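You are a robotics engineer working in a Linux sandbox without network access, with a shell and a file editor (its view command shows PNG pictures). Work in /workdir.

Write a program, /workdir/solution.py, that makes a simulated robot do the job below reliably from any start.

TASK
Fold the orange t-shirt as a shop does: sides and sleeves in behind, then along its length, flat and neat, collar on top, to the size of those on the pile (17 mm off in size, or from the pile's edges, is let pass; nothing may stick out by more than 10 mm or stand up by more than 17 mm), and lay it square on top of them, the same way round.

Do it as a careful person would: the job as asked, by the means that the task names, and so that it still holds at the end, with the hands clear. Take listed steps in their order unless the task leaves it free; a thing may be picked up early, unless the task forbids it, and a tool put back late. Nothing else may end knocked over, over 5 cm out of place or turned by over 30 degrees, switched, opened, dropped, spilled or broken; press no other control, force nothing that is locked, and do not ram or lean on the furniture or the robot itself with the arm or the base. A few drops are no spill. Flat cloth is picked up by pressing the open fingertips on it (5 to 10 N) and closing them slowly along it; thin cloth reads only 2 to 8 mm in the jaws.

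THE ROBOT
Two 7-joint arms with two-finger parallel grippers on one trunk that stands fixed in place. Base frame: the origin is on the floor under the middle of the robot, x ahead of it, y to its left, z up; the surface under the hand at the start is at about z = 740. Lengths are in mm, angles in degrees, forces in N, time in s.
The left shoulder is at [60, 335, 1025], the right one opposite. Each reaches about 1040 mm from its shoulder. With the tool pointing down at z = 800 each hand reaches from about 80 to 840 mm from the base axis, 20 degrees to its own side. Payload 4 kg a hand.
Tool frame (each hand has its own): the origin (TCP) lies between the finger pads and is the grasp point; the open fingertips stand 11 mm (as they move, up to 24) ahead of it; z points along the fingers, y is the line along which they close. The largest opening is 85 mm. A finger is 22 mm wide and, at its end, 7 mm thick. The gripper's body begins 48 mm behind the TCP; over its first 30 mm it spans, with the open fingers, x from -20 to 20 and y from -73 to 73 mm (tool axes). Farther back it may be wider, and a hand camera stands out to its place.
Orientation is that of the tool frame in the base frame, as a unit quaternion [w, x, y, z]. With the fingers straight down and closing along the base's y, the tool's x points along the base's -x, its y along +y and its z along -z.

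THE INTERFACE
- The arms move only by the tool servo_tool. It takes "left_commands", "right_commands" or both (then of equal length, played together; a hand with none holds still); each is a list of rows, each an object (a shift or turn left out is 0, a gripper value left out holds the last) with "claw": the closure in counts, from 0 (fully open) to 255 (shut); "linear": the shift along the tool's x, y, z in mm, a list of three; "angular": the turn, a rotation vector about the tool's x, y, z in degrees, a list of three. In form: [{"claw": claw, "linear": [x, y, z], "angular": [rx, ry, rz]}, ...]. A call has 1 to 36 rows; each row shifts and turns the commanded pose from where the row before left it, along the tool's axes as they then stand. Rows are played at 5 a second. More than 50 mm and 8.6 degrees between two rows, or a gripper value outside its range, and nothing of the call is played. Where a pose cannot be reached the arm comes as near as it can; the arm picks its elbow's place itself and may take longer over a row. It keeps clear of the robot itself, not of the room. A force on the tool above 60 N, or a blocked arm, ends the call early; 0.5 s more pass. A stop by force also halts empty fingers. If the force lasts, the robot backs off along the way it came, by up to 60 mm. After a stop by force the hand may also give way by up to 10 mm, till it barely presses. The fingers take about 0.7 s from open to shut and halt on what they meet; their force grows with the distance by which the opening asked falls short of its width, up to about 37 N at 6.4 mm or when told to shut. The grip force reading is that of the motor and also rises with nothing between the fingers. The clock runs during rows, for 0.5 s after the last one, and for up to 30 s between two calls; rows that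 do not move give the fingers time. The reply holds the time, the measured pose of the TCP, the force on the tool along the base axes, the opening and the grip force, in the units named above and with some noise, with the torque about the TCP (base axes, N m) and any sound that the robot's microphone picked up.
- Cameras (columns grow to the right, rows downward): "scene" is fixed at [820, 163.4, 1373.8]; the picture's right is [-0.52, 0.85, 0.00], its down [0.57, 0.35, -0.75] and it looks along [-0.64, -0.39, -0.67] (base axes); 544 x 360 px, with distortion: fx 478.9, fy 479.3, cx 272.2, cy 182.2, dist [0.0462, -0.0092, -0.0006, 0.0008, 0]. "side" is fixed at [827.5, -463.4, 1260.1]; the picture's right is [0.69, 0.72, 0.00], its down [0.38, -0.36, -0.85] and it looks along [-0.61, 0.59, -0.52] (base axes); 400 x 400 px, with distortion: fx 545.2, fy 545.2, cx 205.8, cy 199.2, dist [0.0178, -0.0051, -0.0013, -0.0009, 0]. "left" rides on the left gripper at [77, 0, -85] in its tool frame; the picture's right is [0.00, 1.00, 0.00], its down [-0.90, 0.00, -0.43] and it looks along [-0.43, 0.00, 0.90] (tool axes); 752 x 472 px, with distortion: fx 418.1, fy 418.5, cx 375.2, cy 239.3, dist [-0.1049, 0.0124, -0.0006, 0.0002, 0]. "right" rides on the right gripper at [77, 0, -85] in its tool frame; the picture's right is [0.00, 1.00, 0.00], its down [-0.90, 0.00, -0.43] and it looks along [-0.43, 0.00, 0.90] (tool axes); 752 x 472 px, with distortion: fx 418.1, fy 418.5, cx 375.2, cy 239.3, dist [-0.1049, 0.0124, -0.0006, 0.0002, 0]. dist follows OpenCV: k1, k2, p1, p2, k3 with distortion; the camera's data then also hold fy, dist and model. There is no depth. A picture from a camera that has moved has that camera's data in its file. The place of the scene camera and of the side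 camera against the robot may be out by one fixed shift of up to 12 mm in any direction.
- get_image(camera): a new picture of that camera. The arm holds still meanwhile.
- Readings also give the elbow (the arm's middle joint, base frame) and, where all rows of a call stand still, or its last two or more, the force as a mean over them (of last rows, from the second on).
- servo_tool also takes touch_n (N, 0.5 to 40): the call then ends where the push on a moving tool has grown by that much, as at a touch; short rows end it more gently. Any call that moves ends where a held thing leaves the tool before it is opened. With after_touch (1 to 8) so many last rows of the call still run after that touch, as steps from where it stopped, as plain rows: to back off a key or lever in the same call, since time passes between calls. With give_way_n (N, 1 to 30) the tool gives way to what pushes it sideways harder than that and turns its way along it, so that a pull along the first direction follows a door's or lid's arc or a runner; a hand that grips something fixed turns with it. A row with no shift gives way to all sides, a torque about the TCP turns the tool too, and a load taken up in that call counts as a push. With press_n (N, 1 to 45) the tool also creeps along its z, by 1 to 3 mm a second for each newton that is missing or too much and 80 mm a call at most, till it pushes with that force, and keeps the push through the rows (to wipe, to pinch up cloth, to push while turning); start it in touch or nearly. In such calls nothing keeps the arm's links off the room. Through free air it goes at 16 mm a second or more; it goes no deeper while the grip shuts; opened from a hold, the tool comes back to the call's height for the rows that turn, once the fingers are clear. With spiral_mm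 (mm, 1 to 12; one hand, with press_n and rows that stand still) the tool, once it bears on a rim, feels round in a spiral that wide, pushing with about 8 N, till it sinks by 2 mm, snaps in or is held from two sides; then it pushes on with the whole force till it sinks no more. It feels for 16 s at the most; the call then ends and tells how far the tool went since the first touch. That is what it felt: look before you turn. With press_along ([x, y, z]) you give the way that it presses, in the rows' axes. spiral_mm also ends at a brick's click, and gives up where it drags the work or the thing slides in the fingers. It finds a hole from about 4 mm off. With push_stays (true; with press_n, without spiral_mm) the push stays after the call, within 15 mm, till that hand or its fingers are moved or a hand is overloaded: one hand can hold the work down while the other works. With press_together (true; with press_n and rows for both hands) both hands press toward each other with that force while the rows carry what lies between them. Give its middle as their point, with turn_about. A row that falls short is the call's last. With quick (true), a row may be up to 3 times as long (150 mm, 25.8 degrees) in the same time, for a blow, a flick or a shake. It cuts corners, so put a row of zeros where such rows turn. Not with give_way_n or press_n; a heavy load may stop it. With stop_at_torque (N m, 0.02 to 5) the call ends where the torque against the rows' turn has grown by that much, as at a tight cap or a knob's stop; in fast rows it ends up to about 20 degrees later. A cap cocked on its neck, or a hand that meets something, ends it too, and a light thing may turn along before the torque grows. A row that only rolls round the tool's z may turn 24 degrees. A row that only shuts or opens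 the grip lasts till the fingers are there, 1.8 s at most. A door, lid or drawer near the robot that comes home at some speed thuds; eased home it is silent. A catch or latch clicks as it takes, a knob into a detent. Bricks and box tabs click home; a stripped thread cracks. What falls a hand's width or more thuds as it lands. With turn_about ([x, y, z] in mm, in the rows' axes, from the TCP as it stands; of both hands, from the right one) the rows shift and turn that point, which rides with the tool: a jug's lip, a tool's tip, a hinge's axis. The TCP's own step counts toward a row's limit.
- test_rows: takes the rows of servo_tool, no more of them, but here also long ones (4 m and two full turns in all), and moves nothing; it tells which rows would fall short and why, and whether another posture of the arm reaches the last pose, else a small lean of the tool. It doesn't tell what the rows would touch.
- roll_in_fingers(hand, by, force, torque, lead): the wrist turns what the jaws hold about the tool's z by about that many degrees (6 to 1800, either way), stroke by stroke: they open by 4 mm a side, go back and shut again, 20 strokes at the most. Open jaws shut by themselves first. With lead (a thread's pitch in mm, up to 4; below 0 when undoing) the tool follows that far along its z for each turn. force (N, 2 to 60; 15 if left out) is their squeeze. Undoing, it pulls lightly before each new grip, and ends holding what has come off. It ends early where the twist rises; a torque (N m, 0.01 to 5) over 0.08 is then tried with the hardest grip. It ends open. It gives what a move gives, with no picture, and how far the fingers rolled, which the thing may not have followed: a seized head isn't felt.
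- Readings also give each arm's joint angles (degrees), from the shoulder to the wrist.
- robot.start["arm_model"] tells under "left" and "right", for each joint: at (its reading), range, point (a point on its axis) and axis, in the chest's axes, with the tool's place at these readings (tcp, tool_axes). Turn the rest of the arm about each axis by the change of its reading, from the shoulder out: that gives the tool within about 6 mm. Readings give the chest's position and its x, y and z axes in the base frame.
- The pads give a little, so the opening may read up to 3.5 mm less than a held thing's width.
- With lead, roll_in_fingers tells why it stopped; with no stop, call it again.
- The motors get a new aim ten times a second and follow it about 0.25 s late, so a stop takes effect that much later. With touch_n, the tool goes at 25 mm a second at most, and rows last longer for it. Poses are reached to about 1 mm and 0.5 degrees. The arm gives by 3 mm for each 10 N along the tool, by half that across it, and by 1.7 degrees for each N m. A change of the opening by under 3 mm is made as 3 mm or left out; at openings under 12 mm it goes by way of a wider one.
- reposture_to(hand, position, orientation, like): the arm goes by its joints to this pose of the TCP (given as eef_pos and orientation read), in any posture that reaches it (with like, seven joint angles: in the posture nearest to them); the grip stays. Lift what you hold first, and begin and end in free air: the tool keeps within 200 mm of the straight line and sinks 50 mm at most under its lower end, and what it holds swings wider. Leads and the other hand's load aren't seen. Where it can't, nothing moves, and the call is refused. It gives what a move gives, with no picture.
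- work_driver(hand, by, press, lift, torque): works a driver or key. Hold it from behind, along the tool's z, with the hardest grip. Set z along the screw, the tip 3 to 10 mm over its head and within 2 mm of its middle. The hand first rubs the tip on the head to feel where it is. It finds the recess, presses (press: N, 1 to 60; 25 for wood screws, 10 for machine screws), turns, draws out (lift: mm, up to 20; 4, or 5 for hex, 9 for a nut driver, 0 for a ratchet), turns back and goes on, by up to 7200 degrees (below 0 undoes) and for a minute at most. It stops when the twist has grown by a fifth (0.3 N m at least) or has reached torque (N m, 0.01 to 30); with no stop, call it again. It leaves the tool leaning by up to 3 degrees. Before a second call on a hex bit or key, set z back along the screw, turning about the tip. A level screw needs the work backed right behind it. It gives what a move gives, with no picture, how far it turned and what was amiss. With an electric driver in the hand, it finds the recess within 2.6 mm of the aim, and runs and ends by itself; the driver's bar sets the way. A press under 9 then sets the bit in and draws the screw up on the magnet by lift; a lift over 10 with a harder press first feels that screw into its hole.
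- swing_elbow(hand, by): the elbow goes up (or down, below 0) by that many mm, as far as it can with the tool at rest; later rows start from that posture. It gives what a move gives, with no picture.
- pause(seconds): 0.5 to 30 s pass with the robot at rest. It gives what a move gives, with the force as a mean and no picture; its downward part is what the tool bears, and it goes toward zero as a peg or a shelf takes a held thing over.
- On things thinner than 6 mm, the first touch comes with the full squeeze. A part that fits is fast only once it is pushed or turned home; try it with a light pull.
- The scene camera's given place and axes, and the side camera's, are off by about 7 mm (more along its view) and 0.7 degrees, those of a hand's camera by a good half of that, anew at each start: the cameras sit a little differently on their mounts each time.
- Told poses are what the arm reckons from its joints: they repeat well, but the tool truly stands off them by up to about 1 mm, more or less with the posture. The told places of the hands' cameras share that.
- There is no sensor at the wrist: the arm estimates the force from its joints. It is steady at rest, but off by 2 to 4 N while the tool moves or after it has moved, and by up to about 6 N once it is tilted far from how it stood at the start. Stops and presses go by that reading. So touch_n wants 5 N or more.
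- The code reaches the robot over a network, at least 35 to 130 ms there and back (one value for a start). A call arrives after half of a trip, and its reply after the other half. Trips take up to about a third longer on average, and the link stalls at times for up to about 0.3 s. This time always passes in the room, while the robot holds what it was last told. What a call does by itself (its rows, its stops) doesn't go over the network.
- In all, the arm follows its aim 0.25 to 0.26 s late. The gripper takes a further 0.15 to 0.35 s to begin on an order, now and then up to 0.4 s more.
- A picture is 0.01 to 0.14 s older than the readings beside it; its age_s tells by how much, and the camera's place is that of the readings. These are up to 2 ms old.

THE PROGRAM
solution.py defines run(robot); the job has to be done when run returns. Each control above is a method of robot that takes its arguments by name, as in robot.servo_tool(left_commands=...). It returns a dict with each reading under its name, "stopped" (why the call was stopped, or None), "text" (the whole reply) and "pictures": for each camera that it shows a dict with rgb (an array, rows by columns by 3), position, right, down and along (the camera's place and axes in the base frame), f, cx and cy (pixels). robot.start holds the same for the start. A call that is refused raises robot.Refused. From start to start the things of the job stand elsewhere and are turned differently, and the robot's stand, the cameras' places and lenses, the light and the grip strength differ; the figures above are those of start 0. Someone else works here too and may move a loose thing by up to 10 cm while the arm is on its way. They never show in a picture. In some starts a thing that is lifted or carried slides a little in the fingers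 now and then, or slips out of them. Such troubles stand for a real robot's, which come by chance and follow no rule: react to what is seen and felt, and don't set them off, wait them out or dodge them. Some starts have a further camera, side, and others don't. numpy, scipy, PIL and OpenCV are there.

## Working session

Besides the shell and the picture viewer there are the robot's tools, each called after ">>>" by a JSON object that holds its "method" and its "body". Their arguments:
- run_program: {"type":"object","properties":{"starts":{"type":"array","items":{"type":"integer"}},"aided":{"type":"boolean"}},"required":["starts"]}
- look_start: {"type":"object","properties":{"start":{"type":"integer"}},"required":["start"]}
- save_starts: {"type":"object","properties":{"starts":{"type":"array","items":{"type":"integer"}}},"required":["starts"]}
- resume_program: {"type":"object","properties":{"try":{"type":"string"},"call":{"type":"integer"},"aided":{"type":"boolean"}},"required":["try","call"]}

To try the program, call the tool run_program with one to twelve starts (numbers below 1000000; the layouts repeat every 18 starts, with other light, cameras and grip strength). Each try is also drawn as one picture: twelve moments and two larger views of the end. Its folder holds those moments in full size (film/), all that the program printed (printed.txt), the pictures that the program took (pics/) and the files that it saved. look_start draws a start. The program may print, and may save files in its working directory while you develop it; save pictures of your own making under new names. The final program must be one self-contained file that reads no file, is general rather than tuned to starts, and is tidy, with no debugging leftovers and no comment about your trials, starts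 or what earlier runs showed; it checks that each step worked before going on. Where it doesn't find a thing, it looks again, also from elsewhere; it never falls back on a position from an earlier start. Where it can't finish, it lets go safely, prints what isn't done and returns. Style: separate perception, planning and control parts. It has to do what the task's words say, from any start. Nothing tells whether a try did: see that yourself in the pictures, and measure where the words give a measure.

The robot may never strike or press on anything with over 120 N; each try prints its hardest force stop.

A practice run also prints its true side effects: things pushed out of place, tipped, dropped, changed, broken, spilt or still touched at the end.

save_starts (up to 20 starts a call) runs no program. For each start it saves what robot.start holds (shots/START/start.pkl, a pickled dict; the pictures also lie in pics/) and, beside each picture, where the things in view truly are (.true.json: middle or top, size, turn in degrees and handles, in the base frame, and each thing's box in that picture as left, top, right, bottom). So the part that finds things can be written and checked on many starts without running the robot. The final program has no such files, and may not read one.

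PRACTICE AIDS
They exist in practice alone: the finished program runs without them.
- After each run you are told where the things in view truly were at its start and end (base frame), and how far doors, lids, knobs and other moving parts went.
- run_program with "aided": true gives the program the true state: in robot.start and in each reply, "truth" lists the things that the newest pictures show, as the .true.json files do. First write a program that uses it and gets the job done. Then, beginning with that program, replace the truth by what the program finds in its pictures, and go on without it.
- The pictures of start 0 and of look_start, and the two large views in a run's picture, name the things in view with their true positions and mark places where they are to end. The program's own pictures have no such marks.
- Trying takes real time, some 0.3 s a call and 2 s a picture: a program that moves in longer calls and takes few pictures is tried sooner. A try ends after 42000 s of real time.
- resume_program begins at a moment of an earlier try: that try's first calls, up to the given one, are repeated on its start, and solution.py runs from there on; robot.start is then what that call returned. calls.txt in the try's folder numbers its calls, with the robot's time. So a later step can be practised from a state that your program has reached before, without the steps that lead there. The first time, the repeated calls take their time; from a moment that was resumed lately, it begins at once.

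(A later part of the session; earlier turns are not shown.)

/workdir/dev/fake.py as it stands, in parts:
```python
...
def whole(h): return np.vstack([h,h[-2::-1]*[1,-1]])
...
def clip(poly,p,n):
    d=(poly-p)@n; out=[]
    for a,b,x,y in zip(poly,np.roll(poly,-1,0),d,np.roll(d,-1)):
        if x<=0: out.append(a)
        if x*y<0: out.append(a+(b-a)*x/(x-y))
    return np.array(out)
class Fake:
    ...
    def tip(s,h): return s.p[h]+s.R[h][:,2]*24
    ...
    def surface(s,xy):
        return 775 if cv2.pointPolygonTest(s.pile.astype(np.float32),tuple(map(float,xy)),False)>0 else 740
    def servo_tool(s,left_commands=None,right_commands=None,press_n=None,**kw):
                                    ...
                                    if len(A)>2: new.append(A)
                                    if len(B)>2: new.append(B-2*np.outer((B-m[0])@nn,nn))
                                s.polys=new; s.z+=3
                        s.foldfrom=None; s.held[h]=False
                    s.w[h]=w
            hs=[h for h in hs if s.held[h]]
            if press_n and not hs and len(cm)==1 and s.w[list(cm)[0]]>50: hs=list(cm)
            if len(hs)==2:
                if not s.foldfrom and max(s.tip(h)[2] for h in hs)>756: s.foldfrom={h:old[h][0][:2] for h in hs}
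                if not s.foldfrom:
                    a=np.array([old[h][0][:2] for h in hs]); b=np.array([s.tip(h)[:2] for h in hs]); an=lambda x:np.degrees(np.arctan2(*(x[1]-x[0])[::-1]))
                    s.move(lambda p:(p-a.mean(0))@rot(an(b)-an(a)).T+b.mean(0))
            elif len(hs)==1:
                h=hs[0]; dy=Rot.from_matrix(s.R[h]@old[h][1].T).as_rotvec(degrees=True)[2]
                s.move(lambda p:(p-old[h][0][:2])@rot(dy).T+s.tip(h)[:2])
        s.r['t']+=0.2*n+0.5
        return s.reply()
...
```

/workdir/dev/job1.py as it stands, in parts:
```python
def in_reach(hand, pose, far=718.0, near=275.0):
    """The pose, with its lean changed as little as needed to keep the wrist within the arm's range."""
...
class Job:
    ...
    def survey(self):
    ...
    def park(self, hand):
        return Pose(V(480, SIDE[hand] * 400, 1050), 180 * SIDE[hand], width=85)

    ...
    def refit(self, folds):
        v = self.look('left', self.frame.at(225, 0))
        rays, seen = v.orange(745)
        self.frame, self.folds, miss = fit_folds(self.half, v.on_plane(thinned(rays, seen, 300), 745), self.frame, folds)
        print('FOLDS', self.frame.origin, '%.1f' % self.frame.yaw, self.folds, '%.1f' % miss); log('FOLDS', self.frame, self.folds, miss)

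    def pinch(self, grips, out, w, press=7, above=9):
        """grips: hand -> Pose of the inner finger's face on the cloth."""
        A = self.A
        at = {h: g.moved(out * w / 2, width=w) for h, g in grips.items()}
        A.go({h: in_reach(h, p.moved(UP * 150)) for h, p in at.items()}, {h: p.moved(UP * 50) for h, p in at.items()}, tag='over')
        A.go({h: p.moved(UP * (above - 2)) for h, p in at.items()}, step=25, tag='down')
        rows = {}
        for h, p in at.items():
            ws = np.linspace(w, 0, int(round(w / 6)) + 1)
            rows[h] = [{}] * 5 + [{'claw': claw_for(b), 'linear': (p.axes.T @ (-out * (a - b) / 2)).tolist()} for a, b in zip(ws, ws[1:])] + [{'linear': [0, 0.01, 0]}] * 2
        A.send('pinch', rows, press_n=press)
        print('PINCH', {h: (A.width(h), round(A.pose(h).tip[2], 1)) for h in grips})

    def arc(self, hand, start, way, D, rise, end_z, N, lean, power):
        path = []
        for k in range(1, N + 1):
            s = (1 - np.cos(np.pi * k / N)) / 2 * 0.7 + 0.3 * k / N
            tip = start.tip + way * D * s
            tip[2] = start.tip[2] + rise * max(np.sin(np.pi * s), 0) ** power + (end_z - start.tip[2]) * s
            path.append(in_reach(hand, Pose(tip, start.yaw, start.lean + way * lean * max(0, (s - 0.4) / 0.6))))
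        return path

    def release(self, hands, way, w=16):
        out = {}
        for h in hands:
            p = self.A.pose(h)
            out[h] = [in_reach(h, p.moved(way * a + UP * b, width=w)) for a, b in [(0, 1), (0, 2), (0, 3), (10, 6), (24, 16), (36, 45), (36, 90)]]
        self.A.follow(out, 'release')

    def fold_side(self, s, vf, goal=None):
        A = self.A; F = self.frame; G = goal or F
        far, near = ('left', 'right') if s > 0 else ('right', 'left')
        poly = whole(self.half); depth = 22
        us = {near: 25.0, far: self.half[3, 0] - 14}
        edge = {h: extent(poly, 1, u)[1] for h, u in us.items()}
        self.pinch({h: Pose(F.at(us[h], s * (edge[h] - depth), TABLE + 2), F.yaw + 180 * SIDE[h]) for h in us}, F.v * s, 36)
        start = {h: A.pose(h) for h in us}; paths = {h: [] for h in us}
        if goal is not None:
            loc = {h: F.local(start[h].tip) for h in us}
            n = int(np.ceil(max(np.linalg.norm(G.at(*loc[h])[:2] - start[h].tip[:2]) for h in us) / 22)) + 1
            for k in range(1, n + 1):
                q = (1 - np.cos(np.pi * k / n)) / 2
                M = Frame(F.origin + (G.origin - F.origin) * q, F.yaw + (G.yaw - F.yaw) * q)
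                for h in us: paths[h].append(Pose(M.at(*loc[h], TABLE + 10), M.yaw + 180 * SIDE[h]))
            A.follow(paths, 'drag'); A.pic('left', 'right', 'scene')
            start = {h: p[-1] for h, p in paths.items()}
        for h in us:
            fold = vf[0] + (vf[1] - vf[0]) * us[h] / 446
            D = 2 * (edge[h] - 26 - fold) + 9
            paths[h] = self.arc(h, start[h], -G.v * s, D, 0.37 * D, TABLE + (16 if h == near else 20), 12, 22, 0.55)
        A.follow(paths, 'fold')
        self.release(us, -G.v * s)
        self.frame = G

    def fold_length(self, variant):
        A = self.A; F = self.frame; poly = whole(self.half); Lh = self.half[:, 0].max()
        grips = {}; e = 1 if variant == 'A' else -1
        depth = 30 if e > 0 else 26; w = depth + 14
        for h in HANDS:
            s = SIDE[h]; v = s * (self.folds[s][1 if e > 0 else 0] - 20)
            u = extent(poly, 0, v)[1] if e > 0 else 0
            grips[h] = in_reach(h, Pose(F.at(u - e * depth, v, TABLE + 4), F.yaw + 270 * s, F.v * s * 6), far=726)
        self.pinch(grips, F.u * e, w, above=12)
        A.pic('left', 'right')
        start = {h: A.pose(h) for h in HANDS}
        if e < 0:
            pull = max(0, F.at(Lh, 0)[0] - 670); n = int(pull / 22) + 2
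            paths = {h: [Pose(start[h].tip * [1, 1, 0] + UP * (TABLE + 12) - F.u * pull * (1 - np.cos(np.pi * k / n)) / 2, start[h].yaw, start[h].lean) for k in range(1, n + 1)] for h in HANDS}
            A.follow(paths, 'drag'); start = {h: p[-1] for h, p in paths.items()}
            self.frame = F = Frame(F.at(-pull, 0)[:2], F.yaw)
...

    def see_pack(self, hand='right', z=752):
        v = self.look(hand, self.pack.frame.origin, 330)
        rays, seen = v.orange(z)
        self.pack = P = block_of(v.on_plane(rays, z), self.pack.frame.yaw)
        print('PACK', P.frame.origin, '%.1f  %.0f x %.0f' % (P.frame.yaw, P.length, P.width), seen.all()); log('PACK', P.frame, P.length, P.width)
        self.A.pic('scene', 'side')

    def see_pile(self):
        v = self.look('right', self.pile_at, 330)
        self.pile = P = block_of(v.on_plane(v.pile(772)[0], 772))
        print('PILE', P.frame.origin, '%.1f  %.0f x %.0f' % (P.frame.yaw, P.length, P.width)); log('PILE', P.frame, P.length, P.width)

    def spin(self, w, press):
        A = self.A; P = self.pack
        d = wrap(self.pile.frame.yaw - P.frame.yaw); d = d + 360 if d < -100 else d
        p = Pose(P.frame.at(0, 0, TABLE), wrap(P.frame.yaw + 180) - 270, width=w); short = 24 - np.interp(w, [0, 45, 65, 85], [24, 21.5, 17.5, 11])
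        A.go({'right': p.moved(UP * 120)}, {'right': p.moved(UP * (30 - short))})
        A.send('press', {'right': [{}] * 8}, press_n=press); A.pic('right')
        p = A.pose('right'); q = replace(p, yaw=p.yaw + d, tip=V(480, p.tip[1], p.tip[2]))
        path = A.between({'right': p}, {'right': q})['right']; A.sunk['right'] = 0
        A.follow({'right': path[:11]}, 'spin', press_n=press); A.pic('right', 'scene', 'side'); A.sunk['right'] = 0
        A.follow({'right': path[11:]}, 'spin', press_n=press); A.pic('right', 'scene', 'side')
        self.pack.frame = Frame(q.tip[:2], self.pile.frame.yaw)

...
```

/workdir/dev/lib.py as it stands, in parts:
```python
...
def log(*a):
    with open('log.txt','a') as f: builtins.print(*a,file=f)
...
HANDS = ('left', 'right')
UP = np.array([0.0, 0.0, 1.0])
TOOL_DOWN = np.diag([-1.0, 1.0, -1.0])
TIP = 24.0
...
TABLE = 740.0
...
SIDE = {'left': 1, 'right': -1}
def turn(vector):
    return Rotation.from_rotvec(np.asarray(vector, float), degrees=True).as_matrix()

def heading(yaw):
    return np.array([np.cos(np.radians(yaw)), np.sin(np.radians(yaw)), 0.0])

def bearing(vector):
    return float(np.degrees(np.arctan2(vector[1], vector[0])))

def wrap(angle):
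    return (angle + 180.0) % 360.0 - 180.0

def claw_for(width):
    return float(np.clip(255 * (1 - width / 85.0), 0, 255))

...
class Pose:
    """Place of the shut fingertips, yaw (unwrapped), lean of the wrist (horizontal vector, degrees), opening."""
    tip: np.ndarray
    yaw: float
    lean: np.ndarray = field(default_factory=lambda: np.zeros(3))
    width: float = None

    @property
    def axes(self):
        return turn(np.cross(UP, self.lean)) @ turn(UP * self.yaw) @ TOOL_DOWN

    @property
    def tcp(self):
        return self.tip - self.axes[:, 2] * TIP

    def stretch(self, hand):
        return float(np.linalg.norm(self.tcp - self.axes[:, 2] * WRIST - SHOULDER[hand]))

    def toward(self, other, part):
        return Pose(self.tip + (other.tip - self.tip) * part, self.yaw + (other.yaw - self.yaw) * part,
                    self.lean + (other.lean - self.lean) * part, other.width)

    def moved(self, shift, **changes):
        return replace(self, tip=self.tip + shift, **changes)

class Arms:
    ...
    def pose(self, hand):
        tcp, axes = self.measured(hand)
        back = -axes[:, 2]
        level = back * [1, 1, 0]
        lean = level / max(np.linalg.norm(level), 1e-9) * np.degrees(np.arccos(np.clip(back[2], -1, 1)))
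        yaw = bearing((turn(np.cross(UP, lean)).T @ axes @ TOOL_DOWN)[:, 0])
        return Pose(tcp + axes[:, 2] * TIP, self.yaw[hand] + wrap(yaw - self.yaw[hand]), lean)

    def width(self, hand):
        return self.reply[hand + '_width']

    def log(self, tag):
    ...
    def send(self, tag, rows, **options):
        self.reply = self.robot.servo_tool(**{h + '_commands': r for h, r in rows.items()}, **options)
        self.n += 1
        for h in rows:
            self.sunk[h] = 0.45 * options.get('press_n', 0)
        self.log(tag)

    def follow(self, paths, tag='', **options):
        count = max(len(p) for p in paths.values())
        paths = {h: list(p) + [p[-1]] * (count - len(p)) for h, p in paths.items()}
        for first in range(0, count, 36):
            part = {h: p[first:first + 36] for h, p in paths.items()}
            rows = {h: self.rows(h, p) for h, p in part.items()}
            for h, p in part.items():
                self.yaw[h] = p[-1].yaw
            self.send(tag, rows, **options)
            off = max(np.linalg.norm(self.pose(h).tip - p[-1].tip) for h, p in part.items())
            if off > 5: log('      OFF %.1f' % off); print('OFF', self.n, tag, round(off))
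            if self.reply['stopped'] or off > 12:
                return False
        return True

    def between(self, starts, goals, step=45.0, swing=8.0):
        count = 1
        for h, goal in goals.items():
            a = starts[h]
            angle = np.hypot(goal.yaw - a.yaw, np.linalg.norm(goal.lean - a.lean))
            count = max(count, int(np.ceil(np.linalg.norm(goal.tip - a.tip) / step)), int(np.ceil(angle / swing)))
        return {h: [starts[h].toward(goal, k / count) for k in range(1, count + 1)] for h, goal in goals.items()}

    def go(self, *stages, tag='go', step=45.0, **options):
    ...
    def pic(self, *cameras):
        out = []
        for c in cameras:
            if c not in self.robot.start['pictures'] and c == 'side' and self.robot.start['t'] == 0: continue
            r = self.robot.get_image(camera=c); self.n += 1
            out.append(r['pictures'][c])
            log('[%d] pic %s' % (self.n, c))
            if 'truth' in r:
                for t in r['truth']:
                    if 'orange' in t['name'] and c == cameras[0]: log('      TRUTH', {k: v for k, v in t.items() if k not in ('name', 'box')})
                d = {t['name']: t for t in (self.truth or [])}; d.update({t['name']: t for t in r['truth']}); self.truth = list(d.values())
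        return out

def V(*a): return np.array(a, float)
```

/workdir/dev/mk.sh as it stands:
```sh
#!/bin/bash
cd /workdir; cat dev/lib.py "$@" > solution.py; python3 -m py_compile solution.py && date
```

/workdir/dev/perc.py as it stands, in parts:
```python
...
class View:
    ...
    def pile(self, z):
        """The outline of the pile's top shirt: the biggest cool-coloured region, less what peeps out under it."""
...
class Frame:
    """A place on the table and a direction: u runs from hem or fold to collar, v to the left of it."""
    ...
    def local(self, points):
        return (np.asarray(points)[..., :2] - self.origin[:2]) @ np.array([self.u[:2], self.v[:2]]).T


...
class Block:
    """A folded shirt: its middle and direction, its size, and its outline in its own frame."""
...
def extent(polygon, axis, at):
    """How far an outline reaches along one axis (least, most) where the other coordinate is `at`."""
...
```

```bash
cd /workdir; python3 - <<'E'
s=open('dev/lib.py').read()
s=s.replace('''    @property
    def tcp(self):''','''    @classmethod
    def of(cls, tip, axes, near_yaw, width=None):
        back = -axes[:, 2]
        level = back * [1, 1, 0]
        lean = level / max(np.linalg.norm(level), 1e-9) * np.degrees(np.arccos(np.clip(back[2], -1, 1)))
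        yaw = bearing((turn(np.cross(UP, lean)).T @ axes @ TOOL_DOWN)[:, 0])
        return cls(tip, near_yaw + wrap(yaw - near_yaw), lean, width)

    def tipped(self, way, angle):
        return Pose.of(self.tip, turn(np.cross(UP, way) * angle) @ self.axes, self.yaw, self.width)

    @property
    def tcp(self):''')
a=s.index("        back = -axes[:, 2]\n        level = back * [1, 1, 0]\n        lean = level / max(np.linalg.norm(level), 1e-9) * np.degrees(np.arccos(np.clip(back[2], -1, 1)))\n        yaw = bearing((turn(np.cross(UP, lean)).T @ axes @ TOOL_DOWN)[:, 0])\n        return Pose(tcp")
b=s.index("    def width(self, hand)")
s=s[:a]+"        return Pose.of(tcp + axes[:, 2] * TIP, axes, self.yaw[hand])\n\n"+s[b:]
s=s.replace("""if 'orange' in t['name'] and c == cameras[0]: log('      TRUTH', {k: v for k, v in t.items() if k not in ('name', 'box')})""","""if 'orange' in t['name'] and c == cameras[0]: log('      TRUTH top', t['top_z'], 'mid', t['centre'], 'neck', t['neck'], 'own', np.array(t['own_corners']).astype(int).tolist(), 'corners', np.array(t['corners']).astype(int).tolist())""")
open('dev/lib.py','w').write(s)

j=open('dev/job1.py').read()
head=j[:j.index("    def pinch(self")]
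arc=j[j.index("    def arc(self"):j.index("    def fold_side(")]
see=j[j.index("    def see_pack("):j.index("    def spin(")]
new=head+'''    def pinch(self, grips, out, w, press=8, above=9, approach=True, tries=3):
        """grips: hand -> Pose of the inner finger's face on the cloth."""
        A = self.A
        across = {h: g.axes[:, 1] * np.sign(g.axes[:, 1] @ out) for h, g in grips.items()}
        at = {h: g.moved(across[h] * w / 2, width=w) for h, g in grips.items()}
        back = lambda d: {h: p.moved(-p.axes[:, 2] * d) for h, p in at.items()}
        if approach: A.go({h: in_reach(h, p.moved(UP * 150)) for h, p in at.items()}, back(50), tag='over')
        else: A.go(back(30), step=15, tag='over')
        A.go(back(above - 2), step=25, tag='down')
        rows = {}
        for h, p in at.items():
            ws = np.linspace(w, 0, int(round(w / 6)) + 1)
            rows[h] = [{}] * 5 + [{'claw': claw_for(b), 'linear': (p.axes.T @ (-across[h] * (a - b) / 2)).tolist()} for a, b in zip(ws, ws[1:])] + [{'linear': [0, 0.01, 0]}] * 2
        A.send('pinch', rows, press_n=press)
        print('PINCH', {h: '%.1f z%.1f' % (A.width(h), A.pose(h).tip[2]) for h in grips})
        empty = [h for h in grips if A.width(h) < 0.8]
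        if empty and tries > 1:
            A.pic(*empty)
            A.go({h: A.pose(h).moved(UP * 25, width=w) for h in empty}, step=12)
            self.pinch({h: grips[h].moved(-out * 5) for h in empty}, out, w + 8, press + 1, above, False, tries - 1)

'''+arc+'''    def fold_side(self, s, vf, goal=None):
        A = self.A; F = self.frame; G = goal or F
        far, near = ('left', 'right') if s > 0 else ('right', 'left')
        poly = whole(self.half); depth = 24
        us = {near: 25.0, far: self.half[3, 0] - 14}
        edge = {h: extent(poly, 1, u)[1] for h, u in us.items()}
        self.pinch({h: Pose(F.at(us[h], s * (edge[h] - depth), TABLE + 2), F.yaw + 180 * SIDE[h], F.v * s * 2) for h in us}, F.v * s, depth + 14)
        start = {h: A.pose(h) for h in us}; paths = {h: [] for h in us}
        if goal is not None:
            loc = {h: F.local(start[h].tip) for h in us}
            n = int(np.ceil(max(np.linalg.norm(G.at(*loc[h])[:2] - start[h].tip[:2]) for h in us) / 22)) + 1
            for k in range(1, n + 1):
                q = (1 - np.cos(np.pi * k / n)) / 2
                M = Frame(F.origin + (G.origin - F.origin) * q, F.yaw + (G.yaw - F.yaw) * q)
                for h in us: paths[h].append(Pose(M.at(*loc[h], TABLE + 10), M.yaw + 180 * SIDE[h]))
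            A.follow(paths, 'drag')
            start = {h: p[-1] for h, p in paths.items()}
        for h in us:
            fold = vf[0] + (vf[1] - vf[0]) * us[h] / 446
            D = 2 * (edge[h] - depth - 4 - fold) + 3
            paths[h] = self.arc(h, replace(start[h], lean=np.zeros(3)), -G.v * s, D, 0.37 * D, TABLE + (16 if h == near else 20), 12, 22, 0.55)
        A.follow(paths, 'fold')
        self.release(us, -G.v * s)
        self.frame = G

    def fold_length(self, depth, tilt, leaf):
        A = self.A; F = self.frame; poly = whole(self.half); Lh = self.half[:, 0].max()
        grips = {}
        for h in HANDS:
            s = SIDE[h]; v = s * (self.folds[s][1] - 20); u = extent(poly, 0, v)[1]
            grips[h] = Pose(F.at(u - depth, v, TABLE + 4), F.yaw + 270 * s, F.v * s * 6).tipped(F.u, tilt)
            while grips[h].stretch(h) > 722: grips[h] = grips[h].tipped(F.v * s, 1)
        self.pinch(grips, F.u, depth + 14, above=12)
        A.pic('left', 'right')
        start = {h: A.pose(h) for h in HANDS}
        D = 2 * (430 - depth - 4 - (Lh - leaf + 8)) + 9 + 16 + 10
        paths = {h: self.arc(h, start[h], -F.u, D, 0.40 * D, TABLE + 24, 20, 22, 0.8) for h in HANDS}
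        A.follow(paths, 'fold')
        self.release(HANDS, -F.u, 20)
        self.pack = Block(Frame(F.at(100, 0)[:2], F.yaw + 180), 0, 0, None)

'''+see+'''    def turn_pack(self, depth, tilt, arm=160):
        A = self.A; P = self.pack; F = P.frame; h = 'left'
        ahead = wrap(F.yaw + 180); u0 = extent(P.outline, 0, 0)[0]
        A.go({'right': self.park('right')})
        self.pinch({h: Pose(F.at(u0 + depth, 0, TABLE + 8), ahead + 90, -F.u * tilt)}, -F.u, depth + 14, above=24)
        A.pic(h)
        p = A.pose(h); z = TABLE + 18
        pull = max(0.0, 365 + 2 * arm - p.tip[0]); n = int(pull / 25) + 2
        path = [in_reach(h, Pose(p.tip * [1, 1, 0] + UP * z + heading(ahead) * pull * k / n, p.yaw)) for k in range(1, n + 1)]
        pivot = path[-1].tip - heading(ahead) * arm
        for a in np.linspace(ahead, 180, 25)[1:]:
            path.append(in_reach(h, Pose(pivot + heading(a) * arm + heading(a - 90) * 10 + V(0, 10, 0), p.yaw + a - ahead)))
        path += [path[-1].moved(V(-10 * k, 0, 0)) for k in (1, 2)]
        A.follow({h: path[:n + 12]}, 'tow'); A.pic(h, 'scene', 'side')
        A.follow({h: path[n + 12:]}, 'tow')
        self.release([h], V(-1, 0, 0), depth + 5)
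        self.pack.frame = Frame(path[-1].tip[:2] + [95, 0], 0.0)

    def hold(self, h, M, v, z, beta, alpha, yaw0):
        base = Pose(M.at(0, v, z), M.yaw + yaw0, M.v * SIDE[h] * beta)
        best = None
        for a in sorted(np.arange(-20, 81, 1.0), key=lambda a: abs(a - alpha)):
            p = base.tipped(-M.u, a); s = p.stretch(h); bad = max(s - 716, 270 - s, 0)
            if best is None or bad < best[0] - 1e-6: best = (bad, p)
            if bad == 0: break
        return best

    def carry(self, depth, tilt, lay_alpha, inset=24):
        A = self.A; P = self.pack; F = P.frame; T = self.pile.frame; top = 782
        L = P.length - 18; half = P.width / 2 - inset
        yaw0 = {'left': 90, 'right': -270}
        end = Frame(T.at(-P.length / 2 + depth - 14, 0)[:2], T.yaw)
        lay = [(Frame(end.at((L + 40) * (1 - q), 0)[:2], T.yaw), top + 14 + (L - 35) * (1 - q ** 1.3), lay_alpha * q) for q in np.linspace(0, 1, 15)]
        lay = [(lay[0][0], top + L + 22, 0)] + lay
        beta = {'right': 6, 'left': next((b for b in range(18, 46, 2) if all(self.hold('left', M, half, z, b, a, 90)[0] == 0 for M, z, a in (lay[0], lay[1], lay[7], lay[-1]))), 46)}
        print('BETA', beta['left'])
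        grips = {}
        for h in HANDS:
            v = SIDE[h] * half; u0 = extent(P.outline, 0, v)[0]; b = beta[h] if h == 'right' else max(18, beta[h] - 8)
            grips[h] = self.hold(h, Frame(F.at(u0 + depth, 0)[:2], F.yaw), v - SIDE[h] * b / 4, TABLE + 8 + 0.18 * b, b, tilt, yaw0[h])[1]
        self.pinch(grips, -F.u, depth + 14, above=24)
        A.pic('left', 'right', 'scene', 'side')
        tips = {h: A.pose(h).tip for h in HANDS}
        S = Frame((tips['left'] + tips['right'])[:2] / 2, bearing(tips['left'] - tips['right']) - 90); span = np.linalg.norm((tips['left'] - tips['right'])[:2]) / 2
        stage = lambda M, z, a, q=1: {h: self.hold(h, M, SIDE[h] * span, z, beta[h] - (1 - q) * (min(8, beta[h] - 18) if h == 'left' else 0), a, yaw0[h])[1] for h in HANDS}
        lift = [(Frame(S.at(0.6 * L * q ** 1.6, 0)[:2], S.yaw), 750 + (top + L + 22 - 750) * (0.5 * q + 0.5 * np.sin(q * np.pi / 2)), tilt * (1 - q), q) for q in np.linspace(0, 1, 13)[1:]]
        A.go(*[stage(*k) for k in lift], tag='lift'); A.pic('scene', 'side', 'left')
        a, b = lift[-1][0], lay[0][0]; n = int(np.linalg.norm(b.origin - a.origin) / 25) + 2
        over = [(Frame(a.origin + (b.origin - a.origin) * q, a.yaw + (b.yaw - a.yaw) * q), lay[0][1], 0) for q in (1 - np.cos(np.linspace(0, np.pi, n + 1)[1:])) / 2]
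        A.go(*[stage(*k) for k in over + lay[1:2]], tag='carry'); A.pic('scene', 'side', 'left')
        A.go(*[stage(*k) for k in lay[2:]], tag='lay'); A.pic('scene', 'side', 'left')
        print('WIDTHS', A.width('left'), A.width('right'))
        self.release(HANDS, -T.u, depth)
        self.pack.frame = T
        A.go({'left': Pose(V(420, 0, 980), 120)})
        self.see_pack('right', 790)

    def pat(self, z):
        A = self.A; P = self.pack; F = P.frame; h = 'right'
        for v in (-62, 62):
            p = in_reach(h, Pose(F.at(-P.length / 2 + 18, v * P.width / 185, z + 10), F.yaw - 180, width=28), near=265)
            A.go({h: p.moved(UP * 70)}, {h: p.moved(UP * 30)}); A.send('pat', {h: [{}] * 12}, press_n=12); A.go({h: p.moved(UP * 70)})
        self.see_pack('right', z + 10)

def run(robot):
    J = Job(robot); A = J.A
    key = int(round(robot.start['left_eef_pos'][0]))
    sh, tw, ca = {434: ((34, 4, 230), (30, 8), (30, 8, 25)), 484: ((34, 4, 230), (36, 8), (40, 7, 25)), 498: ((30, 5, 230), (30, 8), (30, 8, 25)), 497: ((30, 5, 230), (30, 8), (30, 8, 25)),
                  441: ((38, 4, 230), (26, 10), (26, 10, 40)), 512: ((34, 4, 230), (36, 8), (34, 8, 25)), 469: ((30, 6, 230), (40, 7), (34, 12, 45))}.get(key, ((34, 4, 230), (30, 8), (30, 8, 25)))
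    J.survey(); J.see_pile(); F = J.frame
    hem_x = max(min(F.at(0, s * 166)[0] for s in (1, -1)), 250)
    yc = max(0.0, J.pile_left + 185)
    s = -1 if F.at(200, 0)[1] > yc else 1
    G = Frame(V(hem_x, yc), 0.0)
    print(sh, tw, ca)
    J.fold_side(s, (91, 92), G)
    J.refit({s: (91, 91)})
    J.fold_side(-s, 89 + 0.7 * (90 - J.folds[s]))
    J.refit({s: J.folds[s], -s: (91, 91)})
    J.fold_length(*sh)
    J.see_pack()
    J.turn_pack(*tw)
    J.see_pack()
    J.carry(*ca)
    J.pat(782)
'''
open('dev/job2.py','w').write(new)
f=open('dev/fake.py').read()
f=f.replace("if not s.foldfrom and max(s.tip(h)[2] for h in hs)>756:","if not s.foldfrom and s.z<750 and max(s.tip(h)[2] for h in hs)>756:").replace("return 775 if","return 782 if")
open('dev/fake.py','w').write(f)
E
dev/mk.sh dev/perc.py dev/job2.py; python3 dev/fake.py 11 3 7 0 13 16 11,5 2>&1 | grep -v "^PINCH\|^FOLDS\|^PILE" | head -70
```

```text
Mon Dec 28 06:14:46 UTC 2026
== start 11
(34, 4, 230) (30, 8) (30, 8, 25)
PACK [388.9  -1.2] 179.3  235 x 187 True
PACK [436.4  17.3] -0.1  236 x 187 True
BETA 18
WIDTHS 2.3 2.3
PACK [ 488.9 -467.2] -5.9  239 x 189 True
OFF 80 go 5
OFF 83 go 5
PACK [ 490.  -467.3] -6.0  238 x 189 True
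FAKE end: on pile frame [-130.7  -94.2] [105.9  93. ] t=123 calls=87
== start 3
(34, 4, 230) (36, 8) (40, 7, 25)
PACK [345.   -0.7] 179.0  235 x 188 True
PACK [429.9  16.5] -0.2  236 x 188 True
BETA 18
WIDTHS 2.3 2.3
PACK [ 389.3 -471.7] -5.0  238 x 190 True
OFF 80 go 5
OFF 83 go 5
PACK [ 389.9 -472. ] -4.9  237 x 190 True
FAKE end: on pile frame [-130.4  -95.4] [106.5  93.4] t=125 calls=87
== start 7
(30, 5, 230) (30, 8) (30, 8, 25)
PACK [341.6  48.8] 179.2  236 x 188 True
PACK [435.2  66.9] -0.1  235 x 188 True
BETA 18
FAKE: out of reach left 55 0 246 [324.5 139.3 742. ]
FAKE: out of reach left 55 1 246 [324.5 139.3 742. ]
FAKE: out of reach left 55 2 246 [324.5 139.3 742. ]
FAKE: out of reach left 55 3 246 [324.5 139.3 742. ]
FAKE: out of reach left 55 4 246 [324.5 139.3 742. ]
FAKE: out of reach left 55 5 249 [327.6 139.3 742. ]
WIDTHS 2.3 2.3
PACK [ 342.4 -229.4] -4.8  238 x 190 True
OFF 80 go 5
OFF 83 go 5
PACK [ 343.1 -229.4] -4.8  238 x 189 True
FAKE end: on pile frame [-131.2  -94.6] [105.9  93.4] t=123 calls=87
== start 0
(38, 4, 230) (26, 10) (26, 10, 40)
PACK [343.5   0.6] -179.1  235 x 189 True
Traceback (most recent call last):
  File "/workdir/dev/fake.py", line 97, in <module>
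    n,*miss=map(int,a.split(',')); print('== start',a); f=Fake(n,miss); solution.run(f)
                                                                        ~~~~~~~~~~~~^^^
  File "/workdir/solution.py", line 649, in run
    J.turn_pack(*tw)
    ~~~~~~~~~~~^^^^^
  File "/workdir/solution.py", line 581, in turn_pack
    A.follow({h: path[:n + 12]}, 'tow'); A.pic(h, 'scene', 'side')
    ~~~~~~~~^^^^^^^^^^^^^^^^^^^^^^^^^^^
  File "/workdir/solution.py", line 131, in follow
    self.send(tag, rows, **options)
    ~~~~~~~~~^^^^^^^^^^^^^^^^^^^^^^
  File "/workdir/solution.py", line 117, in send
    self.reply = self.robot.servo_tool(**{h + '_commands': r for h, r in rows.items()}, **options)
                 ~~~~~~~~~~~~~~~~~~~~~^^^^^^^^^^^^^^^^^^^^^^^^^^^^^^^^^^^^^^^^^^^^^^^^^^^^^^^^^^^^
  File "/workdir/dev/fake.py", line 43, in servo_tool
    assert np.linalg.norm(l)<=(150 if kw.get('quick') else 50) and np.linalg.norm(a)<=(25.8 if kw.get('quick') else lim),(h,k,l,a)
           ^^^^^^^^^^^^^^^^^^^^^^^^^^^^^^^^^^^^^^^^^^^^^^^^^^^^^^^^^^^^^^^^^^^^^^^^^^^^^^^^^^^^^^^^^^^^^^^^^^^^^^^^^^^^^
AssertionError: ('left', 0, array([ -0. , -15.2, -22.9]), array([10., -0.,  0.]))
```

```bash
cd /workdir; python3 - <<'E'
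s=open('dev/lib.py').read()
s=s.replace('''        paths = {h: list(p) + [p[-1]] * (count - len(p)) for h, p in paths.items()}
''','''        coarse = {h: [self.pose(h)] + list(p) + [p[-1]] * (count - len(p)) for h, p in paths.items()}
        paths = {h: [] for h in coarse}
        for k in range(count):
            for h, part in self.between({h: p[k] for h, p in coarse.items()}, {h: p[k + 1] for h, p in coarse.items()}).items():
                paths[h] += part
        count = max(len(p) for p in paths.values())
''')
s=s.replace("angle = np.hypot(goal.yaw - a.yaw, np.linalg.norm(goal.lean - a.lean))","angle = max(np.hypot(goal.yaw - a.yaw, np.linalg.norm(goal.lean - a.lean)), np.degrees(Rotation.from_matrix(a.axes.T @ goal.axes).magnitude()))")
open('dev/lib.py','w').write(s)
j=open('dev/job2.py').read()
j=j.replace("depth - 14, 0)[:2], T.yaw)","depth - 5, 0)[:2], T.yaw)").replace("365 + 2 * arm","405 + 2 * arm")
open('dev/job2.py','w').write(j)
E
dev/mk.sh dev/perc.py dev/job2.py; python3 dev/fake.py 11 3 7 0 13 16 11,5 2>&1 | grep -v "^PINCH\|^FOLDS\|^PILE\|^PACK\|^OFF 8.*go\|^WID" | head -70
```

```text
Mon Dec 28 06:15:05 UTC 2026
== start 11
(34, 4, 230) (30, 8) (30, 8, 25)
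BETA 18
FAKE end: on pile frame [-122.   -95.3] [114.8  93.4] t=123 calls=87
== start 3
(34, 4, 230) (36, 8) (40, 7, 25)
BETA 18
FAKE end: on pile frame [-121.4  -94.9] [115.1  94.1] t=126 calls=87
== start 7
(30, 5, 230) (30, 8) (30, 8, 25)
BETA 18
FAKE end: on pile frame [-121.8  -93.9] [115.1  93. ] t=123 calls=87
== start 0
(38, 4, 230) (26, 10) (26, 10, 40)
BETA 22
FAKE end: on pile frame [-120.5  -93.1] [116.6  95.7] t=127 calls=87
== start 13
(34, 4, 230) (36, 8) (34, 8, 25)
BETA 32
FAKE end: on pile frame [-120.8  -94. ] [115.5  93.1] t=125 calls=87
== start 16
(30, 6, 230) (40, 7) (34, 12, 45)
FAKE: out of reach left 27 13 736 [729.9  72.2 824.7]
FAKE: out of reach right 27 13 734 [728.  -78.5 824.7]
FAKE: out of reach left 27 14 748 [731.6  74.  791.2]
FAKE: out of reach right 27 14 744 [729.7 -80.2 791.2]
FAKE: out of reach left 28 0 744 [729.5  71.9 771.4]
FAKE: out of reach right 28 0 741 [727.7 -78.1 771.4]
FAKE: out of reach left 28 1 741 [727.4  69.8 751.6]
FAKE: out of reach right 28 1 737 [725.6 -76.  751.6]
FAKE: out of reach left 29 0 740 [727.4  69.8 742. ]
FAKE: out of reach right 29 0 737 [725.6 -76.  742. ]
FAKE: out of reach left 29 1 740 [727.4  69.8 742. ]
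FAKE: out of reach right 29 1 737 [725.6 -76.  742. ]
FAKE: out of reach left 29 2 740 [727.4  69.8 742. ]
FAKE: out of reach right 29 2 737 [725.6 -76.  742. ]
FAKE: out of reach left 29 3 740 [727.4  69.8 742. ]
FAKE: out of reach right 29 3 737 [725.6 -76.  742. ]
FAKE: out of reach left 29 4 740 [727.4  69.8 742. ]
FAKE: out of reach right 29 4 737 [725.6 -76.  742. ]
FAKE: out of reach left 29 5 737 [724.3  69.8 742. ]
FAKE: out of reach right 29 5 734 [722.5 -76.  742. ]
FAKE: out of reach left 29 6 734 [721.2  69.7 742. ]
BETA 18
FAKE end: on pile frame [-119.5  -94.5] [116.2  93.1] t=124 calls=87
== start 11,5
(34, 4, 230) (30, 8) (30, 8, 25)
BETA 18
FAKE end: on pile frame [-122.8  -97. ] [117.   96.1] t=130 calls=92
```

```bash
cd /workdir; sed -i 's/while grips\[h\].stretch(h) > 722:/while grips[h].moved(F.u * (depth + 14) \/ 2 + UP * 30).stretch(h) > 726:/' dev/job2.py; dev/mk.sh dev/perc.py dev/job2.py; python3 dev/fake.py 16 13 11 2>&1 | grep -v "^PINCH\|^FOLDS\|^PILE\|^PACK\|^OFF 8.*go\|^WID" | head -20
```

```text
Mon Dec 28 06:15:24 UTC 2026
== start 16
(30, 6, 230) (40, 7) (34, 12, 45)
BETA 18
FAKE end: on pile frame [-119.5  -95.4] [116.4  93.3] t=127 calls=87
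== start 13
(34, 4, 230) (36, 8) (34, 8, 25)
BETA 32
FAKE end: on pile frame [-121.3  -93.9] [114.9  93.4] t=125 calls=87
== start 11
(34, 4, 230) (30, 8) (30, 8, 25)
BETA 18
FAKE end: on pile frame [-121.5  -94.3] [115.6  94.2] t=123 calls=87
```

>>> {"method": "run_program", "body": {"starts": [11,3,7,0,13,16], "aided": true}}

```text
start 11: the program ran to its end; ended at 144 s after 97 calls; force stops 0; side effects: none; picture: runs/006_start11/film.png
truly, at the start (base frame, mm): orange t-shirt middle [528.0, 53.0, 742.0], its own corners (two of the hem, then the upper outer ends) [[297.0, -114.0, 742.0], [296.0, 219.0, 742.0], [641.0, 306.0, 743.0], [644.0, -199.0, 743.0]], the middle of its top edge [731.0, 54.0, 742.0], 100% lying open; folded blue t-shirt middle [503.0, -468.0, 771.0], turned -96.0 degrees; folded teal t-shirt middle [513.0, -470.0, 750.0], turned -99.0 degrees
truly, at the end (base frame, mm): orange t-shirt middle [487.0, -177.0, 754.0], its own corners (two of the hem, then the upper outer ends) [[344.0, -92.0, 750.0], [385.0, -37.0, 752.0], [488.0, -115.0, 760.0], [503.0, -311.0, 741.0]], the middle of its top edge [537.0, -284.0, 768.0], 40% lying open; folded blue t-shirt middle [503.0, -468.0, 771.0], turned -96.0 degrees; folded teal t-shirt middle [513.0, -470.0, 750.0], turned -99.0 degrees
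PILE [ 504.5 -466.2] -5.3  217 x 177
(34, 4, 230) (30, 8) (30, 8, 25)
PINCH {'left': '2.9 z742.0', 'right': '3.9 z742.6'}
FOLDS [292.    0.7] 0.0 {-1: array([97.1, 85.8])} 1.2
PINCH {'right': '2.3 z742.8', 'left': '3.6 z742.0'}
FOLDS [289.4   2. ] 0.3 {-1: array([94.7, 87.6]), 1: array([85.1, 85.8])} 0.9
PINCH {'left': '3.9 z744.8', 'right': '3.6 z745.1'}
PACK [388.9   2.7] -178.4  217 x 185 True
OFF 39 over 124
OFF 40 down 140
PINCH {'left': '0.0 z873.7'}
OFF 44 over 120
OFF 45 down 121
PINCH {'left': '0.0 z837.8'}
OFF 49 over 103
OFF 50 down 104
PINCH {'left': '23.7 z838.9'}
OFF 53 tow 238
OFF 57 tow 40
PACK [388.5   2.4] 1.6  222 x 185 False
BETA 18
PINCH {'left': '2.9 z749.9', 'right': '2.9 z752.3'}
OFF 74 carry 405
OFF 78 lay 407
WIDTHS 2.9 2.9
OFF 82 release 18
OFF 83 go 111
PACK [ 507.  -196.3] -47.7  328 x 193 False
OFF 90 go 6
OFF 93 go 7
PACK [ 501.3 -184.7] -54.6  335 x 208 False

start 3: the program ran to its end; ended at 144 s after 92 calls; force stops 0; side effects: none; picture: runs/006_start3/film.png
truly, at the start (base frame, mm): orange t-shirt middle [530.0, 60.0, 742.0], its own corners (two of the hem, then the upper outer ends) [[379.0, -182.0, 742.0], [252.0, 126.0, 742.0], [540.0, 337.0, 743.0], [732.0, -130.0, 743.0]], the middle of its top edge [717.0, 137.0, 742.0], 100% lying open; folded blue t-shirt middle [403.0, -472.0, 771.0], turned -95.0 degrees; folded teal t-shirt middle [413.0, -474.0, 750.0], turned -98.0 degrees
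truly, at the end (base frame, mm): orange t-shirt middle [421.0, -100.0, 758.0], its own corners (two of the hem, then the upper outer ends) [[311.0, -91.0, 756.0], [356.0, -22.0, 751.0], [481.0, -4.0, 741.0], [483.0, -234.0, 743.0]], the middle of its top edge [366.0, -55.0, 776.0], 29% lying open; glazed planter middle [835.0, 490.0, 825.0], turned -90.0 degrees
PILE [ 404.2 -470.6] -4.2  220 x 180
(34, 4, 230) (36, 8) (40, 7, 25)
OFF 12 over 105
PINCH {'left': '3.1 z741.8', 'right': '2.8 z742.2'}
FOLDS [249.5   3.7] -0.8 {-1: array([91.7, 81. ])} 0.9
PINCH {'right': '2.5 z742.2', 'left': '3.6 z741.5'}
FOLDS [247.3   5.4] -0.5 {-1: array([93.8, 81.4]), 1: array([88.7, 91.7])} 0.9
PINCH {'left': '2.0 z743.9', 'right': '3.6 z744.5'}
PACK [352.3   5.7] -179.0  218 x 191 True
OFF 39 over 118
OFF 40 down 130
PINCH {'left': '0.0 z876.8'}
OFF 44 over 124
OFF 45 down 118
PINCH {'left': '5.6 z861.7'}
OFF 48 tow 261
OFF 52 tow 37
PACK [347.4   5.2] 4.3  223 x 187 False
BETA 18
PINCH {'left': '2.5 z755.4', 'right': '4.5 z747.4'}
OFF 69 carry 374
OFF 73 lay 412
WIDTHS 2.5 2.5
OFF 77 release 12
OFF 78 go 120
PACK [ 422.1 -153.6] -22.6  201 x 204 False
OFF 85 go 5
PACK [ 433.4 -106.6] -44.5  253 x 213 False

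start 7: the program ran to its end; ended at 138 s after 87 calls; force stops 0; side effects: none; picture: runs/006_start7/film.png
truly, at the start (base frame, mm): orange t-shirt middle [506.0, 168.0, 742.0], its own corners (two of the hem, then the upper outer ends) [[246.0, 50.0, 742.0], [311.0, 377.0, 742.0], [668.0, 393.0, 743.0], [569.0, -102.0, 743.0]], the middle of its top edge [705.0, 128.0, 742.0], 100% lying open; folded blue t-shirt middle [357.0, -230.0, 771.0], turned -95.0 degrees; folded teal t-shirt middle [367.0, -232.0, 750.0], turned -97.0 degrees; glazed planter middle [835.0, 590.0, 825.0], turned -90.0 degrees
truly, at the end (base frame, mm): orange t-shirt middle [521.0, -163.0, 774.0], its own corners (two of the hem, then the upper outer ends) [[539.0, -11.0, 753.0], [535.0, -195.0, 744.0], [492.0, -207.0, 766.0], [533.0, -157.0, 750.0]], the middle of its top edge [545.0, -177.0, 742.0], 19% lying open; folded blue t-shirt middle [357.0, -230.0, 771.0], turned -95.0 degrees; folded teal t-shirt middle [367.0, -232.0, 750.0], turned -97.0 degrees
PILE [ 357.  -230.3] -4.0  221 x 180
(30, 5, 230) (30, 8) (30, 8, 25)
PINCH {'left': '2.1 z742.0', 'right': '2.9 z741.5'}
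FOLDS [250.5  55.4] -1.0 {-1: array([101.3,  78.1])} 0.9
PINCH {'right': '3.6 z741.7', 'left': '2.9 z742.0'}
FOLDS [247.   51.7] 0.2 {-1: array([98.4, 79.5]), 1: array([81.8, 88.4])} 0.7
PINCH {'left': '6.8 z744.4', 'right': '2.1 z743.0'}
PACK [350.6  53.9] -172.9  218 x 189 True
PINCH {'left': '7.6 z745.2'}
OFF 43 tow 181
OFF 47 tow 12
PACK [479.7  70.3] -16.7  226 x 192 True
BETA 18
PINCH {'left': '4.4 z750.0', 'right': '3.6 z757.5'}
OFF 64 carry 150
OFF 68 lay 357
WIDTHS 4.4 3.6
OFF 72 release 12
OFF 73 go 103
PACK [ 516.8 -151.4] -26.1  161 x 229 True
OFF 80 go 6
OFF 83 go 6
PACK [ 529.7 -163.8] -43.7  192 x 225 False

start 0: the program ran to its end; ended at 146 s after 92 calls; force stops 0; side effects: none; picture: runs/006_start0/film.png
truly, at the start (base frame, mm): orange t-shirt middle [488.0, -122.0, 742.0], its own corners (two of the hem, then the upper outer ends) [[292.0, -329.0, 742.0], [229.0, -2.0, 742.0], [553.0, 148.0, 743.0], [648.0, -348.0, 743.0]], the middle of its top edge [687.0, -83.0, 742.0], 100% lying open; folded blue t-shirt middle [442.0, -524.0, 771.0], turned -120.0 degrees; folded teal t-shirt middle [450.0, -521.0, 750.0], turned -123.0 degrees
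truly, at the end (base frame, mm): orange t-shirt middle [407.0, -150.0, 754.0], its own corners (two of the hem, then the upper outer ends) [[274.0, -41.0, 751.0], [325.0, 11.0, 750.0], [434.0, -41.0, 759.0], [463.0, -246.0, 741.0]], the middle of its top edge [520.0, -205.0, 745.0], 40% lying open
PILE [ 442.7 -523.9] -29.6  220 x 179
(38, 4, 230) (26, 10) (26, 10, 40)
PINCH {'right': '2.4 z741.8', 'left': '4.0 z741.6'}
FOLDS [247.2  -5.8] 0.9 {1: array([94.5, 84.6])} 1.0
PINCH {'left': '1.9 z741.8', 'right': '2.9 z741.5'}
FOLDS [244.1  -6.4] 0.3 {1: array([92.5, 86.6]), -1: array([93.2, 81.3])} 1.1
PINCH {'left': '5.2 z744.4', 'right': '4.8 z743.8'}
PACK [354.2  -3.7] -177.8  210 x 189 True
OFF 39 over 124
OFF 40 down 139
PINCH {'left': '0.0 z876.1'}
OFF 44 over 130
OFF 45 down 126
PINCH {'left': '6.0 z859.6'}
OFF 48 tow 250
OFF 52 tow 40
PACK [354.7  -3.7] 1.5  212 x 188 False
BETA 18
PINCH {'left': '1.6 z750.3', 'right': '1.9 z748.8'}
OFF 69 carry 505
OFF 73 lay 414
WIDTHS 1.6 1.6
OFF 78 go 78
PACK [ 420.4 -185.1] -41.6  322 x 170 False
OFF 85 go 5
OFF 88 go 7
PACK [ 415.1 -148.3] -53.2  334 x 182 False

start 13: the program ran to its end; ended at 151 s after 97 calls; force stops 0; side effects: none; picture: runs/006_start13/film.png
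truly, at the start (base frame, mm): orange t-shirt middle [527.0, 83.0, 742.0], its own corners (two of the hem, then the upper outer ends) [[272.0, -44.0, 742.0], [325.0, 284.0, 742.0], [680.0, 314.0, 743.0], [600.0, -184.0, 743.0]], the middle of its top edge [727.0, 51.0, 742.0], 100% lying open; folded blue t-shirt middle [537.0, -482.0, 771.0], turned -61.0 degrees; folded teal t-shirt middle [543.0, -477.0, 750.0], turned -64.0 degrees
truly, at the end (base frame, mm): orange t-shirt middle [571.0, -341.0, 768.0], its own corners (two of the hem, then the upper outer ends) [[566.0, -230.0, 751.0], [613.0, -325.0, 741.0], [372.0, -453.0, 765.0], [719.0, -304.0, 741.0]], the middle of its top edge [499.0, -305.0, 744.0], 29% lying open; folded blue t-shirt middle [537.0, -482.0, 771.0], turned -61.0 degrees; folded teal t-shirt middle [543.0, -477.0, 750.0], turned -64.0 degrees
PILE [ 537.3 -479.2] 29.4  218 x 179
(34, 4, 230) (36, 8) (34, 8, 25)
PINCH {'left': '3.6 z741.9', 'right': '2.8 z741.2'}
FOLDS [273.6   7.4] -1.3 {-1: array([96.8, 80.8])} 0.8
PINCH {'right': '3.6 z741.5', 'left': '2.4 z741.9'}
FOLDS [270.4   3.8] -0.3 {-1: array([92.9, 82.2]), 1: array([86. , 89.5])} 0.9
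PINCH {'left': '7.2 z744.1', 'right': '6.4 z743.5'}
OFF 32 fold 333
PACK [470.6   6.6] -177.4  396 x 184 False
PINCH {'left': '1.6 z747.0'}
PACK [450.7  18.3] 25.2  336 x 211 False
BETA 32
PINCH {'left': '1.6 z751.4', 'right': '0.0 z757.8'}
PINCH {'right': '0.0 z756.0'}
OFF 62 go 5
PINCH {'right': '0.0 z748.9'}
OFF 70 lift 6
WIDTHS 1.2 0.0
OFF 82 release 88
PACK [ 535.1 -363.1] 31.4  346 x 198 False
OFF 90 go 6
OFF 93 go 6
PACK [ 536.5 -357.7] 33.2  347 x 195 True

start 16: the program ran to its end; ended at 157 s after 87 calls; force stops 0; side effects: none; picture: runs/006_start16/film.png
truly, at the start (base frame, mm): orange t-shirt middle [545.0, 121.0, 742.0], its own corners (two of the hem, then the upper outer ends) [[324.0, -58.0, 742.0], [304.0, 274.0, 742.0], [642.0, 379.0, 743.0], [675.0, -123.0, 743.0]], the middle of its top edge [747.0, 134.0, 742.0], 100% lying open; folded blue t-shirt middle [545.0, -359.0, 771.0], turned -112.0 degrees
truly, at the end (base frame, mm): orange t-shirt middle [559.0, -363.0, 792.0], its own corners (two of the hem, then the upper outer ends) [[666.0, -376.0, 788.0], [642.0, -469.0, 766.0], [625.0, -370.0, 789.0], [574.0, -407.0, 793.0]], the middle of its top edge [650.0, -385.0, 790.0], 29% lying open; folded blue t-shirt middle [545.0, -359.0, 771.0], turned -112.0 degrees; folded teal t-shirt middle [555.0, -355.0, 750.0], turned -114.0 degrees
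PILE [ 545.8 -358.4] -20.6  220 x 179
(30, 6, 230) (40, 7) (34, 12, 45)
PINCH {'left': '2.0 z742.1', 'right': '2.8 z742.2'}
FOLDS [300.2   4.2] -0.4 {-1: array([99. , 81.3])} 0.9
PINCH {'right': '2.4 z742.2', 'left': '2.8 z742.1'}
FOLDS [296.2  -2.9] 1.4 {-1: array([94.7, 83. ]), 1: array([89.1, 84. ])} 0.9
PINCH {'left': '6.4 z745.7', 'right': '3.2 z746.9'}
PACK [397.7  -1.8] -178.0  218 x 189 True
PINCH {'left': '8.8 z746.4'}
PACK [459.5  27. ] 3.2  215 x 190 True
BETA 18
PINCH {'left': '8.0 z748.9', 'right': '2.8 z755.3'}
WIDTHS 7.6 2.4
PACK [ 560.3 -363.9] -23.2  232 x 219 False
OFF 80 go 6
PACK [ 562.1 -364.2] -23.3  233 x 218 False
```

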